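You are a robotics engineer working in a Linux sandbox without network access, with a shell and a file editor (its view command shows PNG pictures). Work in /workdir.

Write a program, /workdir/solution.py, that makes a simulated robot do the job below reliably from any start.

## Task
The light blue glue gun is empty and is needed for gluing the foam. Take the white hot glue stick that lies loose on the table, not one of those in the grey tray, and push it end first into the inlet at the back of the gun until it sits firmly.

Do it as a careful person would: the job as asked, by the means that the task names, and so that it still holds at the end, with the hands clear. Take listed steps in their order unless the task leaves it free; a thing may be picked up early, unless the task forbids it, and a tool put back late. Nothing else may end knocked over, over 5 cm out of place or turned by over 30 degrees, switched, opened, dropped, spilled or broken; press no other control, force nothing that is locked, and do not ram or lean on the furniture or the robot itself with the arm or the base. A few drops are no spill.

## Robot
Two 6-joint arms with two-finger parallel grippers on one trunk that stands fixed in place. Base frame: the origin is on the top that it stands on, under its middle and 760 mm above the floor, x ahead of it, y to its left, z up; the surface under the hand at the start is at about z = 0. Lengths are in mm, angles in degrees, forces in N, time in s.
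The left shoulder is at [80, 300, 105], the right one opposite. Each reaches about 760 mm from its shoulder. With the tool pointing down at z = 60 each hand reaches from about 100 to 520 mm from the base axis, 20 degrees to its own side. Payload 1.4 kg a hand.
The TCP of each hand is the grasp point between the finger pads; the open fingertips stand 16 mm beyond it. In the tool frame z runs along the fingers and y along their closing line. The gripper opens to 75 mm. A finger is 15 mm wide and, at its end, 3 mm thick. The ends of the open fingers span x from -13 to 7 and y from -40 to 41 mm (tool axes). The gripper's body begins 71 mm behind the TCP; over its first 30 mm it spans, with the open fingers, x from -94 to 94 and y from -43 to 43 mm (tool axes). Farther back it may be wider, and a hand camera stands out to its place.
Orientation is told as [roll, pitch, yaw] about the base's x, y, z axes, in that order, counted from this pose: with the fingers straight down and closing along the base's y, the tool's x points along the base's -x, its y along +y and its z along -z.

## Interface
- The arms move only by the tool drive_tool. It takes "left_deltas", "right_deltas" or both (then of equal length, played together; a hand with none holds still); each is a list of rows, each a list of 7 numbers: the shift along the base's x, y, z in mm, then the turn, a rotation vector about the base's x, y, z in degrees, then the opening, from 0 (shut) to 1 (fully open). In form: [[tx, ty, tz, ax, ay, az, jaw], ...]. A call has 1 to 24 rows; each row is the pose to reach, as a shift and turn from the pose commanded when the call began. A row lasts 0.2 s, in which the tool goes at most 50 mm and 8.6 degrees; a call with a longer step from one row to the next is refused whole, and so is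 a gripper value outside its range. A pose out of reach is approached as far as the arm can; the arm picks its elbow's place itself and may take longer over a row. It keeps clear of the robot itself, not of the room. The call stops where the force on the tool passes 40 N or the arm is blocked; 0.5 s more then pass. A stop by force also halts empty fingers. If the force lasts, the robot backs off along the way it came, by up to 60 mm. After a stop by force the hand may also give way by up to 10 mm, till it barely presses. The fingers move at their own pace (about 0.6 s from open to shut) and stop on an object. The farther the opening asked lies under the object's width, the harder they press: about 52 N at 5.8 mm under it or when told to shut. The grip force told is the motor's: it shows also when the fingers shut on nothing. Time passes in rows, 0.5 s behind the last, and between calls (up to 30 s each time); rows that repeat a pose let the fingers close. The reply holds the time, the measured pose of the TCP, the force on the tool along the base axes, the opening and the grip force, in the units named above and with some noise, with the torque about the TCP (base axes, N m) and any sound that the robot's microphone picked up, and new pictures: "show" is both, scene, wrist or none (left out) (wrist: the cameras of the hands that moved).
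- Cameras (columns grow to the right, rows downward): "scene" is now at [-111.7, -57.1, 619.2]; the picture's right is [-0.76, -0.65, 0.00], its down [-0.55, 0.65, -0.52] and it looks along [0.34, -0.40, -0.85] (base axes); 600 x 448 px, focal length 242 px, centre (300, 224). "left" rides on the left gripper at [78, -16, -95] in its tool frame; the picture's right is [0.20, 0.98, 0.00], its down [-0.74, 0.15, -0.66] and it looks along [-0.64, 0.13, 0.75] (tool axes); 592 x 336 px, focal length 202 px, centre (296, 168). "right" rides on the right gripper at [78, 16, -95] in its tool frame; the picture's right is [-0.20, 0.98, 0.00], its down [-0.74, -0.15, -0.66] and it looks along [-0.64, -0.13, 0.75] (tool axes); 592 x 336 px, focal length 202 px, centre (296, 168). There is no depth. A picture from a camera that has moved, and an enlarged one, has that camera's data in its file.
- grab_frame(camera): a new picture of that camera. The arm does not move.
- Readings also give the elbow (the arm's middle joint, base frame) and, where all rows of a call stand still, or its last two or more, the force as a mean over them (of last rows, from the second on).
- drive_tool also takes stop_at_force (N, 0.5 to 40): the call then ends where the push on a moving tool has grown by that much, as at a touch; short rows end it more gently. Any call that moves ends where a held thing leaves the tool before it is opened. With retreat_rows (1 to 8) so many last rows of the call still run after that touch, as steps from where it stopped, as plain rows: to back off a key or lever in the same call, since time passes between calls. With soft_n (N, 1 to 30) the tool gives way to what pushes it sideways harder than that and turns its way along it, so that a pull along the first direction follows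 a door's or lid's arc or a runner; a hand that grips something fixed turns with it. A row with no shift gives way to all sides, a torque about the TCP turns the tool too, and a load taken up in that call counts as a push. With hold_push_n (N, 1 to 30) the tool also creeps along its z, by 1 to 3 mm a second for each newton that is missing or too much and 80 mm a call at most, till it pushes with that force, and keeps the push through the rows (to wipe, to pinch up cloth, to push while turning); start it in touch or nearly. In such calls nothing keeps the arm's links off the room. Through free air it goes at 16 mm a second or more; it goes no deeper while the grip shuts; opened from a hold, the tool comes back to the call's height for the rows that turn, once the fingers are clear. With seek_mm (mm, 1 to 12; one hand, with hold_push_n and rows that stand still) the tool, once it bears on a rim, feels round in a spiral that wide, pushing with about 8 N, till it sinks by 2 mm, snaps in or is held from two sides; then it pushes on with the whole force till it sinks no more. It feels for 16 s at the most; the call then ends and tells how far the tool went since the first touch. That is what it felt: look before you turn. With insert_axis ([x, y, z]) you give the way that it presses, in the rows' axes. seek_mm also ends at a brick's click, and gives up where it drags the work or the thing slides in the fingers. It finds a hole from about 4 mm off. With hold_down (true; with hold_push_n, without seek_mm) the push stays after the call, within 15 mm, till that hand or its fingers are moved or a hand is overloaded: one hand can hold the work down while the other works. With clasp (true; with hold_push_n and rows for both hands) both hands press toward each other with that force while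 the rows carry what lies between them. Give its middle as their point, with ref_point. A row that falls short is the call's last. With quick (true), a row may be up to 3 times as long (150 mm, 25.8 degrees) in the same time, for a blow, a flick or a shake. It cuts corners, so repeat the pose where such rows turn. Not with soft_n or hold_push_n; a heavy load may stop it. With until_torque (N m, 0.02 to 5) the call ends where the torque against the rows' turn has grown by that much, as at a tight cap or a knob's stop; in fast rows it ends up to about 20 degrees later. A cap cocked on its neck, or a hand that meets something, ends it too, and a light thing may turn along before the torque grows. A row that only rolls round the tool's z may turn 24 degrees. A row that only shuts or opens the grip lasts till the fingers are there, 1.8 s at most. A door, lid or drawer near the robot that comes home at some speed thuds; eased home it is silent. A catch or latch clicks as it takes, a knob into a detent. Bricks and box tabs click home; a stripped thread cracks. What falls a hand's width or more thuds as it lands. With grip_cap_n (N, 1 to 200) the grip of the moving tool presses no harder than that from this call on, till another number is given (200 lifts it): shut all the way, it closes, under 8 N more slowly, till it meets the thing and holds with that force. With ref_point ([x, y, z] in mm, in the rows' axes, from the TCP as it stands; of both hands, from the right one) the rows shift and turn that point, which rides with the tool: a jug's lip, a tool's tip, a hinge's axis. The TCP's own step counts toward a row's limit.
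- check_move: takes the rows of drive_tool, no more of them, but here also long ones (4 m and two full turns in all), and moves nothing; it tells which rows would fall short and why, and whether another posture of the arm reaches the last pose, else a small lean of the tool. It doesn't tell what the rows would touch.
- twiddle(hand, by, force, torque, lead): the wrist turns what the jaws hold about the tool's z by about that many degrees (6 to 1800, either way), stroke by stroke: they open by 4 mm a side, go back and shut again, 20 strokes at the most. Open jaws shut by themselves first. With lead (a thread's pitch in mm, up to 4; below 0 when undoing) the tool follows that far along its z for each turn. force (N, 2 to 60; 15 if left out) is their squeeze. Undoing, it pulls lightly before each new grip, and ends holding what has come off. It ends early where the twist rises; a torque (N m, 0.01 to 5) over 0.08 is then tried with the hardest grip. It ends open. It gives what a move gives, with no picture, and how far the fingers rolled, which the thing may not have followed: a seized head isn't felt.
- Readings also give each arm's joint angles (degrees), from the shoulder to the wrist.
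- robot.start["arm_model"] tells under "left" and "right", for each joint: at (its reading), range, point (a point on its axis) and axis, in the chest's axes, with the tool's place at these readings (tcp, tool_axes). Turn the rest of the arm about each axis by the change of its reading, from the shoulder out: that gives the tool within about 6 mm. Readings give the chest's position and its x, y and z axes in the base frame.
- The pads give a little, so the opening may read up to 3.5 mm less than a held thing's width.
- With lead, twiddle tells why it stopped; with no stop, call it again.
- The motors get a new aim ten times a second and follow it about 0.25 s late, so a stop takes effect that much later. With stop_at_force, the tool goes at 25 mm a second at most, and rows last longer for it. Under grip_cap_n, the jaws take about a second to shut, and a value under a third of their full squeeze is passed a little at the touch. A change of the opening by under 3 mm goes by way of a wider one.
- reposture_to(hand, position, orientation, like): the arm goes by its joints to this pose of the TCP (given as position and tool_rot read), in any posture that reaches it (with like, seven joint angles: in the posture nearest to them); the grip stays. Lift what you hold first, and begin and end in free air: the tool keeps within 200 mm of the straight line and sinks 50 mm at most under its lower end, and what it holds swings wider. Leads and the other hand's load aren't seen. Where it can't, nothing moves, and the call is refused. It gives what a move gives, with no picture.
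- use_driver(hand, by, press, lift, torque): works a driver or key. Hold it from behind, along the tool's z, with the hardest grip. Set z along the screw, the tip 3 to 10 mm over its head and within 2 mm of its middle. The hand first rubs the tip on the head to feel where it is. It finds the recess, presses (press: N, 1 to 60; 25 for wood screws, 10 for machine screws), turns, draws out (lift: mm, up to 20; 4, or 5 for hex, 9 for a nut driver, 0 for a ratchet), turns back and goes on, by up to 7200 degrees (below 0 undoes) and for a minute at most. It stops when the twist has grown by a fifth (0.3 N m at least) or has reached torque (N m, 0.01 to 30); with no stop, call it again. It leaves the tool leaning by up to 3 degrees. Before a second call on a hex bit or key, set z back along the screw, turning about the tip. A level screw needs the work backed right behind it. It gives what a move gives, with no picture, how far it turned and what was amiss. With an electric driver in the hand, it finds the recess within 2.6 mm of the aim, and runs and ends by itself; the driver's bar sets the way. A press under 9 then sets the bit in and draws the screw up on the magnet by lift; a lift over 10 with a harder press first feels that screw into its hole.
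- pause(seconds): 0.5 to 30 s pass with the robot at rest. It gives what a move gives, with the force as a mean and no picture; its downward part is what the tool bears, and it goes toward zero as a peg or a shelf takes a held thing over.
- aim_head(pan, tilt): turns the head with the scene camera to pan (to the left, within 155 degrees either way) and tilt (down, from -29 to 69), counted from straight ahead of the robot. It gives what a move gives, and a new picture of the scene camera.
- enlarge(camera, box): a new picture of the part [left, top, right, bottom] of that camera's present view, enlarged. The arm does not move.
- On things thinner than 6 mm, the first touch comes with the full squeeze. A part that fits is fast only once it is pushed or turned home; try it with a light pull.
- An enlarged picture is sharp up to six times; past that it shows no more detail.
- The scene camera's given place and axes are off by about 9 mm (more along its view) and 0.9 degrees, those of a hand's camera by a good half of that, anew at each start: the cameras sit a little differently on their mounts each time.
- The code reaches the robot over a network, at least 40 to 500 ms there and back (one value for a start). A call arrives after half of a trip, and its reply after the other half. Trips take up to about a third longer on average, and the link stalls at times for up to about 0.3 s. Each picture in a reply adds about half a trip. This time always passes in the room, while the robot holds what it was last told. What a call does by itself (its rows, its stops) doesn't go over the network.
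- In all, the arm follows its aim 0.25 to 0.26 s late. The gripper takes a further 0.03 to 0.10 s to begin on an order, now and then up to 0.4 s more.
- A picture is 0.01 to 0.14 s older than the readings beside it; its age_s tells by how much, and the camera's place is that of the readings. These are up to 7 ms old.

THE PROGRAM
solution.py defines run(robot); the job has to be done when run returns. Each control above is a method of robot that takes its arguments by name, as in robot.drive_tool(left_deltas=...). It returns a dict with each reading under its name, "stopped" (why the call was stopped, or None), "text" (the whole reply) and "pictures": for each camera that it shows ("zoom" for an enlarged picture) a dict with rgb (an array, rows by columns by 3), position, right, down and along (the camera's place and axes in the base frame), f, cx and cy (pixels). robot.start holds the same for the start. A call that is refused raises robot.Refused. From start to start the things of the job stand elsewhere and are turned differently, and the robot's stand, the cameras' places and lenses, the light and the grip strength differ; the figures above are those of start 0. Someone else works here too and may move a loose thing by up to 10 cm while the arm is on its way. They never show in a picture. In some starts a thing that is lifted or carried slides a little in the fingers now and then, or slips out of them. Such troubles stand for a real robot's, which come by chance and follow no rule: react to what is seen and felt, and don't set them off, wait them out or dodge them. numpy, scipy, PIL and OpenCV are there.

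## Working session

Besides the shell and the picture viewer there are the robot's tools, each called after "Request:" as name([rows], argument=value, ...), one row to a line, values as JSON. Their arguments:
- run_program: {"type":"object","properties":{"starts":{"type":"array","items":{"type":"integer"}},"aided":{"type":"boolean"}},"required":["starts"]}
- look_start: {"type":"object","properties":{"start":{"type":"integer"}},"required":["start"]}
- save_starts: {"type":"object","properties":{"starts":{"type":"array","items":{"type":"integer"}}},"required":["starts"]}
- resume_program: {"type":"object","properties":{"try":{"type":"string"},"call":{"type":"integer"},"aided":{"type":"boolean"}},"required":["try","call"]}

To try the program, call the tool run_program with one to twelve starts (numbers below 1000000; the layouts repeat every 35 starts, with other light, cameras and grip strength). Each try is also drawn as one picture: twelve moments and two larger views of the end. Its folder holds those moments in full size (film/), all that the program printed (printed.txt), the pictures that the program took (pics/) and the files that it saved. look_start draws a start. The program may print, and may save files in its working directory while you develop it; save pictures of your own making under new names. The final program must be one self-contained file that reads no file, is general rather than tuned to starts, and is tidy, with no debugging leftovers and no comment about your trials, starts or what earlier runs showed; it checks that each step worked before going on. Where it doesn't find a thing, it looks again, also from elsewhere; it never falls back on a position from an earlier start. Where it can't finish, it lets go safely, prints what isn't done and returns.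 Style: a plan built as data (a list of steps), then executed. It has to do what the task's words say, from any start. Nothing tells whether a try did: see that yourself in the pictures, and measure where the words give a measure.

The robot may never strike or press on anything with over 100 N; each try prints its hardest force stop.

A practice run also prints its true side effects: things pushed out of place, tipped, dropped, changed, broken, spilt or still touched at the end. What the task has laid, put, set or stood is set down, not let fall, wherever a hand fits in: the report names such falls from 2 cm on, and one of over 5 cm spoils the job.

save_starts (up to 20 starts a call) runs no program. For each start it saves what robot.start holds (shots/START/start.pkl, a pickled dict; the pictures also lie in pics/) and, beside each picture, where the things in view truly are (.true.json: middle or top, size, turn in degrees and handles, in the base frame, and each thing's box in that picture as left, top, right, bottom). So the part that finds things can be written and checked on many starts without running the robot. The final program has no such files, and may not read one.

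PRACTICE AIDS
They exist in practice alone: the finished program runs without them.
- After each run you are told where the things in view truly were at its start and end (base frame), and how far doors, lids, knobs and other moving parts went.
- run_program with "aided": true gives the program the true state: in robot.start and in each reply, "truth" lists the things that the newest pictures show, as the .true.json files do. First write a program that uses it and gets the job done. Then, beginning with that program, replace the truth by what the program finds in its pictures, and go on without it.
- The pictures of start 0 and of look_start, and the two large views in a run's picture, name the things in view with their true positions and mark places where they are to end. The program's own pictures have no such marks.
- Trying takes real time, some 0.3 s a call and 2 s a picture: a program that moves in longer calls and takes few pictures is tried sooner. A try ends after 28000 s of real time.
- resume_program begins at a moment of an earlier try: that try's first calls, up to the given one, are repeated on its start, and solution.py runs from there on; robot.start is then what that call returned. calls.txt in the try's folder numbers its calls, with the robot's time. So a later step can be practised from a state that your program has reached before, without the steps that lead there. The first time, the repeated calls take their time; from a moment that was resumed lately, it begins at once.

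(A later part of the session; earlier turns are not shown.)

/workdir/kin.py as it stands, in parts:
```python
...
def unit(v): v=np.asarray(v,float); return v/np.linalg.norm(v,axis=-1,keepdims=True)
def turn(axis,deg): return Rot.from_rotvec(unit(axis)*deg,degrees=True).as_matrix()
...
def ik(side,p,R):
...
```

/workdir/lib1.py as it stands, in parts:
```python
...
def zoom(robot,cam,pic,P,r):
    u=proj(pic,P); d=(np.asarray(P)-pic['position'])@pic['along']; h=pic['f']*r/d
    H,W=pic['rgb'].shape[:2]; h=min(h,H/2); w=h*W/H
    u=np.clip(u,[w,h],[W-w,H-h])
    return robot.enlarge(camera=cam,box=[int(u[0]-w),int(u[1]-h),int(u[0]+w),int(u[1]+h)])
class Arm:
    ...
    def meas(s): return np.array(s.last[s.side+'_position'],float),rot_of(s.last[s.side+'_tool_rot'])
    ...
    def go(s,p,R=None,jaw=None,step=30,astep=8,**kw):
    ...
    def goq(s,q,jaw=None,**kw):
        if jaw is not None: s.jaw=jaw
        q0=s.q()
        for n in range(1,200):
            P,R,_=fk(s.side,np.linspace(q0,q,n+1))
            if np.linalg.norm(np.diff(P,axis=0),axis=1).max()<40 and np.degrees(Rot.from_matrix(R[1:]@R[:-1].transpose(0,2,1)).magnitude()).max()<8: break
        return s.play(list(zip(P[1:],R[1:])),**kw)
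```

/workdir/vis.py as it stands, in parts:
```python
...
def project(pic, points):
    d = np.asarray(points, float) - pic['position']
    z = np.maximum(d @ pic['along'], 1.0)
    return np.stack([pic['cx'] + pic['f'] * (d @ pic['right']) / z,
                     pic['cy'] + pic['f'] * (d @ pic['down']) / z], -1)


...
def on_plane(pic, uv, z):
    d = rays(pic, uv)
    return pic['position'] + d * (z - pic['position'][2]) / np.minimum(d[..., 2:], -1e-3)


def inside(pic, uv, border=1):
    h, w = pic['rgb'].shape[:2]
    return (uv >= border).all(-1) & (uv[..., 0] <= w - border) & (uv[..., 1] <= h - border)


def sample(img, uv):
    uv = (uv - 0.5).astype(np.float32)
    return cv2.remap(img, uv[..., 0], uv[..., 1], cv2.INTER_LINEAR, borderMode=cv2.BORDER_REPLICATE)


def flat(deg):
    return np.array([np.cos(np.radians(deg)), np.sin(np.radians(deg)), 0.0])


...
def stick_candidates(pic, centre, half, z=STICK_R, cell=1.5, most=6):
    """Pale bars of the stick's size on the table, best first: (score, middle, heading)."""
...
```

```bash
cd /workdir
cat > gunfit.py <<'E'
from vis import *
#--
# The gun's frame: origin in the middle of the inlet's face, x into the barrel, z to the gun's top.
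BARREL_SLOPE, INLET_HEIGHT = 36.0, 94.0
RING_R, BORE_R = 7.0, 4.0


def gun_shell():
    arc = np.radians(np.linspace(0, 90, 5))
    barrel = [(x, s * (w - r + r * np.cos(a)), z + up * r * np.sin(a))
              for x, top, foot, w, r in [(2.0, 9.5, -11.3, 9.5, 4), (7.7, 14.4, -17.6, 13.5, 7.6),
                                         (36.4, 21.7, -17, 13.5, 7.9), (83.8, 20.3, -16.8, 13.5, 7.4),
                                         (94, 14.8, -11.3, 12.6, 6.5), (101, 7.3, -7.8, 7, 6.3)]
              for z, up in ((top - r, 1), (foot + r, -1)) for s in (1, -1) for a in arc]
    handle = [(x + r * np.cos(a), s * w, z + r * np.sin(a))
              for x, z in [(6.5, -16.9), (36.2, -14.7), (21.3, -95.9), (-6.5, -96)]
              for r, w in ((2.9, 9.2), (2.0, 11.2), (0, 12.1)) for s in (1, -1)
              for a in np.radians(np.arange(0, 360, 45))]
    return np.array(barrel), np.unique(np.round(handle, 2), axis=0)


GUN_SHELL = gun_shell()


def standing(inlet_xy, heading):
    return np.array([*inlet_xy[:2], INLET_HEIGHT]), turn([0, 0, 1], heading) @ turn([0, 1, 0], BARREL_SLOPE)


def heading_of(v):
    return float(np.degrees(np.arctan2(v[1], v[0])))


def blueness(pic):
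    c = cv2.GaussianBlur(pic['rgb'].astype(np.float32), (0, 0), 0.8)
    return (c[..., 1] - c[..., 0]) / (c[..., 1] + c[..., 0] + 10), c.max(2)


def outline(pic, pose):
    """The convex outlines of barrel and handle in the picture."""
    hulls = []
    for part in GUN_SHELL:
        uv = project(pic, pose[0] + part @ pose[1].T)
        hulls.append(uv[cv2.convexHull(uv.astype(np.float32), returnPoints=False)[:, 0]])
    return hulls


def outline_distance(hulls, uv):
    """Signed distance in pixels of points from the gun's outline, below zero inside."""
    each = []
    for h in hulls:
        edge = np.roll(h, -1, 0) - h
        normal = unit(np.stack([edge[:, 1], -edge[:, 0]], 1))
        each.append((uv @ normal.T - (h * normal).sum(1)).max(1))
    return np.min(each, 0)


def silhouette(pic, pose, shrink=1):
    h, w = pic['rgb'].shape[:2]
    mask = np.zeros((h // shrink, w // shrink), np.uint8)
    for hull in outline(pic, pose):
        cv2.fillConvexPoly(mask, np.clip((hull / shrink - 0.5) * 16, -1e6, 1e6).astype(np.int32), 1, shift=4)
    return mask > 0


def gun_mask(pic):
    """Light blue pixels, the threshold set between the strongest blue in view and neutral grey."""
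    blue, light = blueness(pic)
    lit = np.where(light > 45, blue, -1)
    strong = np.percentile(lit, 99)
    return ndi.binary_opening(lit > max(0.03, strong - 0.12), iterations=1), light


def gun_places(pic):
    """Where there is much light blue in the picture, likeliest first."""
    blue, light = blueness(pic)
    mm = 800 / pic['f']
    mass = cv2.GaussianBlur(np.clip(blue - 0.04, 0, 0.12) * (light > 70), (0, 0), 18 / mm)
    rows, cols = np.nonzero((mass == ndi.maximum_filter(mass, int(100 / mm))) & (mass > 0.01))
    order = np.argsort(-mass[rows, cols])
    return list(on_plane(pic, np.stack([cols, rows], 1)[order].reshape(-1, 2), 60))


def fit_standing_gun(pic, near):
    """The standing gun whose silhouette best covers the blue about a place: (overlap, pose)."""
    mask, _ = gun_mask(pic)
    h, w = mask.shape
    uv = np.stack(np.meshgrid(np.arange(w), np.arange(h)), -1) + 0.5
    mask &= np.linalg.norm(on_plane(pic, uv, 60) - near, axis=-1) < 130
    small = cv2.resize(mask.astype(np.float32), (w // 2, h // 2), interpolation=cv2.INTER_AREA)

    def gain(x):
        cover = silhouette(pic, standing(x[:2], x[2]), 2)
        return (small[cover].sum() * 2 - cover.sum()) / max(cover.sum(), 1), cover

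    trials = []
    for heading in range(0, 360, 12):
        cover = gain([*near[:2], heading])[1].astype(np.float32)
        if cover.any():
            pad = 70
            match = cv2.matchTemplate(cv2.copyMakeBorder(small, pad, pad, pad, pad, cv2.BORDER_CONSTANT), cover, cv2.TM_CCORR)
            shift = 2.0 * (np.array(cv2.minMaxLoc(match)[3]) - pad)
            inlet = on_plane(pic, project(pic, [*near[:2], INLET_HEIGHT]) + shift, INLET_HEIGHT)
            trials.append(np.array([*inlet[:2], heading]))
    best = (0.0, standing(near, 0))
    for x in sorted(trials, key=lambda x: -gain(x)[0])[:4]:
        now = gain(x)[0]
        for step in (4, 2, 1, 0.5):
            for _ in range(12):
                value, y = max(((gain(x + d)[0], x + d) for d in step * np.vstack([np.eye(3), -np.eye(3)])),
                               key=lambda t: t[0])
                if value <= now:
                    break
                now, x = value, y
        if (now + 1) / 2 > best[0]:
            best = ((now + 1) / 2, standing(x[:2], x[2]))
    return best
E
cat > t.py <<'E'
from gunfit import *
import pickle,time
L={}
for s in range(35,70):
    D=pickle.load(open(f'data/{s}.pkl','rb')); t=time.time()
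    inl=[x for x in D['truth'] if x['name']=='glue gun inlet'][0]; g=[x for x in D['truth'] if x['name']=='glue gun']
    yaw=g[0]['yaw'] if g else inl['yaw']+152; ring=np.array(inl['top'])-33.1*flat(yaw)
    P=gun_places(D['wide']); sc,(p,R)=fit_standing_gun(D['gun'],P[0])
    c=np.array(D['stick_t'][0]['centre']); Z=stick_candidates(D['stick'],c,90,cell=1.5)
    print(s-35,len(P),round(sc,2),(p-ring)[:2].round(),round((heading_of(R[:,0])-yaw+180)%360-180,1),g[0]['tilt'] if g else None,end=' | ' if s%2 else '\n')
    L[s-35]=dict(ring=ring[:2],yaw=yaw,stick=c,sdir=Z[0][2])
pickle.dump(L,open('my/layouts.pkl','wb'))
E
time python3 t.py
```

```text
0 2 0.86 [-12.  15.] 0.5 0 | 1 3 0.85 [18. 20.] 161.0 0
2 3 0.87 [-15.  -4.] -2.5 5 | 3 2 0.87 [-9.  6.] 1.0 1
4 2 0.89 [ 4. -4.] 1.5 2 | 5 3 0.0 [332. 409.] 89.0 4
6 2 0.88 [19. -4.] 0.0 0 | 7 2 0.89 [-9. -3.] 0.0 0
8 2 0.85 [  9. -13.] -2.5 4 | 9 2 0.89 [-5.  9.] -0.5 None
10 2 0.92 [14. -1.] 1.5 2 | 11 2 0.91 [10.  2.] 0.5 None
12 2 0.89 [  2. -17.] -0.5 0 | 13 2 0.89 [-17.   0.] 0.0 0
14 2 0.87 [ -2. -18.] -158.0 4 | 15 2 0.87 [17.  7.] 1.0 2
16 3 0.87 [34. 34.] 155.0 0 | 17 2 0.89 [7. 8.] -1.5 0
18 2 0.87 [-1. -7.] 1.0 0 | 19 3 0.93 [-21.  -4.] -2.0 0
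20 2 0.84 [-0. 11.] -1.0 0 | 21 3 0.9 [ 7. -9.] 2.0 None
22 2 0.82 [-12.  11.] 0.5 3 | 23 3 0.91 [-10.  -9.] -1.5 0
24 2 0.9 [11. 10.] 0.5 0 | 25 2 0.88 [-2.  0.] -1.0 0
26 2 0.94 [-2.  6.] 0.0 None | 27 2 0.9 [-1.  2.] -1.0 0
28 3 0.9 [2. 9.] -1.0 0 | 29 2 0.92 [-0.  3.] -0.5 0
30 2 0.89 [-18.   3.] -0.0 0 | 31 2 0.82 [-6. -4.] 3.0 None
32 2 0.87 [  0. -25.] -166.5 0 | 33 2 0.0 [312. 403.] -83.0 0
34 2 0.93 [6. 4.] -1.0 2 | 
real	0m37.338s
user	0m36.817s
sys	0m0.652s
```

```bash
cd /workdir
python3 - <<'E'
s=open('gunfit.py').read()
s=s.replace("""    mask, _ = gun_mask(pic)
    h, w = mask.shape
    uv""","""    mask, light = gun_mask(pic)
    h, w = mask.shape
    uv""")
s=s.replace("""        if (now + 1) / 2 > best[0]:
            best = ((now + 1) / 2, standing(x[:2], x[2]))
""","""        origin, axes = standing(x[:2], x[2])
        marks = sample(darkest, project(pic, origin + DARK_MARKS @ axes.T)[None])
        score = 0.35 * (now + 1) + 0.3 * np.clip(2.5 - 3 * marks / body, 0, 1).mean()
        if score > best[0]:
            best = (float(score), (origin, axes))
""")
s=s.replace("""    best = (0.0, standing(near, 0))
    for x in sorted(trials, key=lambda x: -gain(x)[0])[:4]:""","""    best = (0.0, standing(near, 0))
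    if mask.sum() < 50:
        return best
    body = np.percentile(light[mask], 70)
    darkest = ndi.minimum_filter(light, max(1, int(5 * pic['f'] / np.linalg.norm(near - pic['position']))))
    for x in sorted(trials, key=lambda x: -gain(x)[0])[:6]:""")
s=s.replace("RING_R, BORE_R = 7.0, 4.0\n","RING_R, BORE_R = 7.0, 4.0\nDARK_MARKS = np.array([[0, 0, 4], [48, 0, 22], [72, 0, 20.5], [112, 0, 2]])  # ring, lamp, dot, nozzle\n")
open('gunfit.py','w').write(s)
s=open('t.py').read()
s=s.replace("sc,(p,R)=fit_standing_gun(D['gun'],P[0])","sc,(p,R)=fit_standing_gun(D['gun'],min(P,key=lambda p:np.linalg.norm(p-ring)))")
s=s.replace("print(s-35,len(P),round(sc,2),(p-ring)[:2].round(),round((heading_of(R[:,0])-yaw+180)%360-180,1),g[0]['tilt'] if g else None,end=' | ' if s%2 else '\\n')","print(s-35,round(sc,2),round((heading_of(R[:,0])-yaw+180)%360-180),end=' | ')")
open('t.py','w').write(s)
E
python3 t.py
cat > ex5.py <<'E'
def save(name,x): pickle.dump(x,open(name+'.pkl','wb'))
def settle(A,p,R,n=2,**kw):
    for i in range(n):
        mp,mR=A.meas(); r=A.go(A.p+p-mp,R@mR.T@A.R,hold=2,**kw)
    return r
def run(robot):
    A=Arm(robot,'right'); A.goq([0,-35,80,85,0,0],quiet=True)
    pic=robot.aim_head(pan=-23,tilt=55)['pictures']['scene']
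    wide=zoom(robot,'scene',pic,[290,-190,0],300)['pictures']['zoom']
    _,c,deg=stick_candidates(wide,[320,-200],380)[0]
    sc,gun=max((fit_standing_gun(zoom(robot,'scene',pic,P,110)['pictures']['zoom'],P) for P in gun_places(wide)[:2]),key=lambda t:t[0])
    print(c,deg,sc,gun[0],heading_of(gun[1][:,0]))
    a=20
    def grasp(c,deg):
        s=flat(deg); R=np.stack([s,np.cross([0,0,-1],s),[0,0,-1]],1)@turn([0,1,0],a)
        return c-s*35-R@[-2,0,12],R
    deg=max((deg,deg+180),key=lambda d:ik('right',*grasp(c,d))[1])
    p,R=grasp(c,deg); print(ik('right',p,R))
    r=A.goq(ik('right',p+[0,0,70],R)[0],jaw=0.35,show='wrist',hold=2); log=[]
    for h in (30,15):
        w=r['pictures']['right']; z=zoom(robot,'right',w,c,70)['pictures']['zoom']; log+=[w,z]
        C=stick_candidates(w,c,100,cell=1); print([(round(x[0],2),x[1].round(),x[2]) for x in C[:2]])
        c=C[0][1]; deg+=(C[0][2]-deg+90)%180-90; p,R=grasp(c,deg)
        r=settle(A,p+[0,0,h],R,1,show='wrist')
    r=A.go(A.p-[0,0,28],step=2,stop_at_force=6,show='wrist'); print(r['text'])
    r=A.go(A.p,jaw=0,hold=4,show='wrist'); log.append(r['pictures']['right'])
    r=A.go(A.p+[0,0,90],show='wrist'); log.append(r['pictures']['right'])
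    log.append(robot.enlarge(camera='right',box=[150,0,446,168])['pictures']['zoom'])
    s_t=np.array([np.cos(np.radians(a)),0,np.sin(np.radians(a))]); tip_t=np.array([-2,0,12])+85*s_t
    R=gun[1]@np.diag([1.,-1,-1])@turn([0,1,0],a); p=gun[0]-25*gun[1][:,0]-R@tip_t
    print(ik('right',p,R),R@s_t,gun[1][:,0])
    A.goq(ik('right',p+[0,0,20],R)[0])
    r=settle(A,p,R,1,show='both'); log.append(r['pictures']['right'])
    log.append(robot.enlarge(camera='right',box=[130,0,426,168])['pictures']['zoom'])
    log.append(zoom(robot,'scene',r['pictures']['scene'],gun[0],110)['pictures']['zoom'])
    save('log',(log,gun,A.p,A.R,r))
E
cat > cat.sh <<'E'
# usage: cat.sh files... -> solution.py (drops local imports)
cat "$@" | grep -v '^from \(kin\|vis\|gunfit\|stickfit\|plan\) import' > solution.py
E
sh cat.sh kin.py lib1.py vis.py gunfit.py ex5.py
```

```text
0 0.9 0 | 1 0.89 2 | 2 0.91 -2 | 3 0.89 1 | 4 0.92 2 | 5 0.91 -2 | 6 0.9 0 | 7 0.93 0 | 8 0.9 -2 | 9 0.91 0 | 10 0.94 1 | 11 0.93 0 | 12 0.92 0 | 13 0.85 0 | 14 0.9 0 | 15 0.91 1 | 16 0.9 0 | 17 0.92 -2 | 18 0.91 1 | 19 0.89 -2 | 20 0.88 -1 | 21 0.92 2 | 22 0.85 0 | 23 0.93 -2 | 24 0.92 0 | 25 0.91 -1 | 26 0.96 0 | 27 0.93 0 | 28 0.93 -1 | 29 0.94 0 | 30 0.93 0 | 31 0.84 2 | 32 0.9 2 | 33 0.87 3 | 34 0.95 0 | 
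```

Request:
run_program(starts=[61], aided=true)

```text
start 61: the program ran to its end; ended at 30 s after 18 calls; force stops 0; side effects: glue stick is still touched; picture: runs/012_start61/film.png
truly, at the start (base frame, mm): hot glue stick middle [240.0, -391.0, 3.0], turned -178.0 degrees; glue gun inlet top [227.0, -201.0, 69.0], turned 30.0 degrees; bamboo board middle [361.0, 284.0, 8.0], turned -97.0 degrees; card fence middle [300.0, 300.0, 16.0], turned -126.0 degrees; felt pen middle [301.0, 237.0, 21.0], turned -37.0 degrees; long foam slab middle [565.0, 270.0, 11.0], turned -96.0 degrees; foam crumb middle [545.0, 398.0, 3.0], turned -25.0 degrees; pen cap middle [254.0, 174.0, 22.0], turned -37.0 degrees; foam crumb middle [508.0, 152.0, 3.0], turned -75.0 degrees; craft chick middle [581.0, 436.0, 38.0], turned -104.0 degrees; small foam block middle [538.0, 85.0, 11.0], turned -81.0 degrees; card offcut middle [438.0, 45.0, 0.0], turned -70.0 degrees; foam egg middle [552.0, 515.0, 27.0], turned -160.0 degrees; card offcut middle [410.0, 36.0, 0.0], turned 0.0 degrees; foam wing middle [660.0, 346.0, 5.0], turned -110.0 degrees; foam wing middle [667.0, 311.0, 5.0], turned 75.0 degrees
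truly, at the end (base frame, mm): hot glue stick middle [322.0, -196.0, 133.0], turned 64.0 degrees; glue gun inlet top [227.0, -201.0, 69.0], turned 30.0 degrees; bamboo board middle [361.0, 284.0, 8.0], turned -97.0 degrees; glue gun middle [245.0, -200.0, 53.0], turned -177.0 degrees; card fence middle [300.0, 300.0, 16.0], turned -126.0 degrees; felt pen middle [301.0, 237.0, 21.0], turned -37.0 degrees; glue gun trigger middle [237.0, -200.0, 29.0], turned to -0.0 degrees (shut 0.0, open 24.0); long foam slab middle [565.0, 270.0, 11.0], turned -96.0 degrees; glue gun cord middle [357.0, -328.0, 6.0]; hot glue stick middle [430.0, -85.0, 7.0], turned -5.0 degrees; foam crumb middle [545.0, 398.0, 3.0], turned -25.0 degrees; hot glue stick middle [446.0, -87.0, 7.0], turned -4.0 degrees; pen cap middle [254.0, 174.0, 22.0], turned -37.0 degrees; wire stand middle [182.0, -203.0, 9.0], turned to -0.0 degrees (shut 0.0, open 125.0); foam crumb middle [508.0, 152.0, 3.0], turned -75.0 degrees; glue stick tray middle [455.0, -85.0, 8.0], turned -94.0 degrees
truly, parts that move: glue gun trigger turns from 0 (shut) to 24 (open) degrees: -0 at the start, -0 to -0 on the way, -0 at the end; wire stand turns from 0 (shut) to 125 (open) degrees: -0 at the start, -0 to -0 on the way, -0 at the end
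] 90.0 0.9546239051168615 [ 257.75520481 -194.06150123   94.        ] -178.00000000000003
(array([ 16.56892272,  -9.09878255, 145.28242288,  49.74203409,
       -19.13642522, -72.4313398 ]), np.float64(29.717577121708786))
r cmd [ 236.  -345.8   85.5] err [-1.7  1.  -0.5] [ 0.2  0.2 -0.5] F [0.1, 0.3, 0.8] gap 25.8 t 14.0
[(1.0, array([ 237., -389.,    4.]), 93.0), (0.42, array([ 237., -340.,    4.]), 87.0)]
r cmd [ 237.1 -352.7   45.9] err [-1.  -0.1 -0.1] [ 0.3  0.1 -0.2] F [0.2, 1.4, 1.8] gap 25.8 t 16.2
[(1.0, array([ 237., -392.,    4.]), 93.0), (0.33, array([ 238., -347.,    4.]), 87.0)]
r cmd [ 236.5 -354.7   30.6] err [-1.  -0.4  1.1] [ 0.4  0.  -0.1] F [-0.9, 0.1, 0.0] gap 25.8 t 18.2
STOP stopped in row 8 (right hand): the force on the tool changed by as much as was asked; the commanded pose now lies on the row's line, as far along as the tool got
r cmd [ 236.5 -354.9   20. ] err [0. 0. 0.] [0. 0. 0.] F [0.0, 1.4, 1.3] gap 25.5 t 20.6
time: 20.6
left_position: [398.7, 297.6, 132.6]
left_tool_rot: [-0.3, -0.3, 0.2]
left_wrist_force: [-0.2, -0.2, -1.4]
left_moment: [0.01, -0.01, 0.0]
left_finger_gap: 75.0
left_finger_force: 0.0
left_joint angles: [0.2, 24.8, 0.0, 72.4, 82.4, 89.7, 0.4]
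left_elbow: [192.4, 299.7, 344.7]
right_position: [236.5, -354.9, 20.0]
right_tool_rot: [0.2, 20.5, 93.7]
right_wrist_force: [0.0, 1.4, 1.3]
right_moment: [0.04, -0.06, 0.04]
right_finger_gap: 25.5
right_finger_force: 0.1
right_joint angles: [14.6, -12.0, 0.0, 146.5, 49.7, 110.1, -78.3]
right_elbow: [24.8, -309.0, 362.2]
right joints allow a turn about the tool's z of: [220.0, -30.0]
chest position: [0.2, 0.1, 105.1]
chest axes: [[1.0, 0.0, 0.0], [0.0, 1.0, 0.0], [0.0, 0.0, 1.0]]
head pan, tilt: [-23.0, 55.0]
stopped in row 8 (right hand): the force on the tool changed by as much as was asked; the commanded pose now lies on the row's line, as far along as the tool got
r cmd [ 236.5 -354.9   20. ] err [ 0.4 -0.4  0.1] [-0.1 -0.1 -0.2] F [-1.9, -0.3, 2.4] gap 4.8 t 22.6
r cmd [ 236.5 -354.9  110. ] err [ 1.3  1.6 -0.2] [-0.1 -0.1 -0.1] F [0.2, -1.1, -1.5] gap 4.7 t 24.1
(array([21.38542664,  2.28639277, 91.36875254, 71.20917087, -5.24932485,
       18.68753604]), np.float64(16.79082912927936)) [-0.80852416 -0.02823429 -0.58778525] [-0.80852416 -0.02823429 -0.58778525]
r cmd [ 341.5 -191.1  189.6] err [ 0.4 -0.7 -0.1] [-0.2 -0.3 -0.1] F [-1.8, -2.4, -2.3] gap 4.7 t 27.9
r cmd [ 341.  -190.5  169.8] err [-1.2 -2.  -1.2] [-0.6 -0.2 -0.2] F [3.6, -0.1, 2.1] gap 4.7 t 29.1
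```

```bash
cd /workdir && ls && ls runs/012_start61 runs/012_start61/pics && cat runs/012_start61/calls.txt
```

```text
ba.py
cat.sh
data
ex1.py
ex2.py
ex3.py
ex4.py
ex5.py
gm.py
gunfit.py
kin.py
lib0.py
lib1.py
mont.py
my
pics
runs
sheet.py
shots
solution.py
start0
survey.py
t.py
vis.py
runs/012_start61:
calls.txt
film
film.png
log.pkl
pics
printed.txt
solution.py

runs/012_start61/pics:
000_left.json
000_left.png
000_right.json
000_right.png
000_scene.json
000_scene.png
002_scene.json
002_scene.png
003_zoom.json
003_zoom.png
004_zoom.json
004_zoom.png
005_zoom.json
005_zoom.png
006_right.json
006_right.png
008_zoom.json
008_zoom.png
009_right.json
009_right.png
010_zoom.json
010_zoom.png
011_right.json
011_right.png
012_right.json
012_right.png
014_right.json
014_right.png
015_right.json
015_right.png
016_zoom.json
016_zoom.png
019_right.json
019_right.png
019_scene.json
019_scene.png
020_zoom.json
020_zoom.png
021_zoom.json
021_zoom.png
1 2.8 s drive_tool
2 4.4 s aim_head
3 4.6 s enlarge
4 7.7 s enlarge
5 8.9 s enlarge
6 14.0 s drive_tool
7 14.2 s enlarge
8 16.2 s drive_tool
9 16.4 s enlarge
10 18.2 s drive_tool
11 20.6 s drive_tool
12 22.6 s drive_tool
13 24.1 s drive_tool
14 24.3 s enlarge
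15 27.9 s drive_tool
16 29.1 s drive_tool
17 29.4 s enlarge
18 29.7 s enlarge
```

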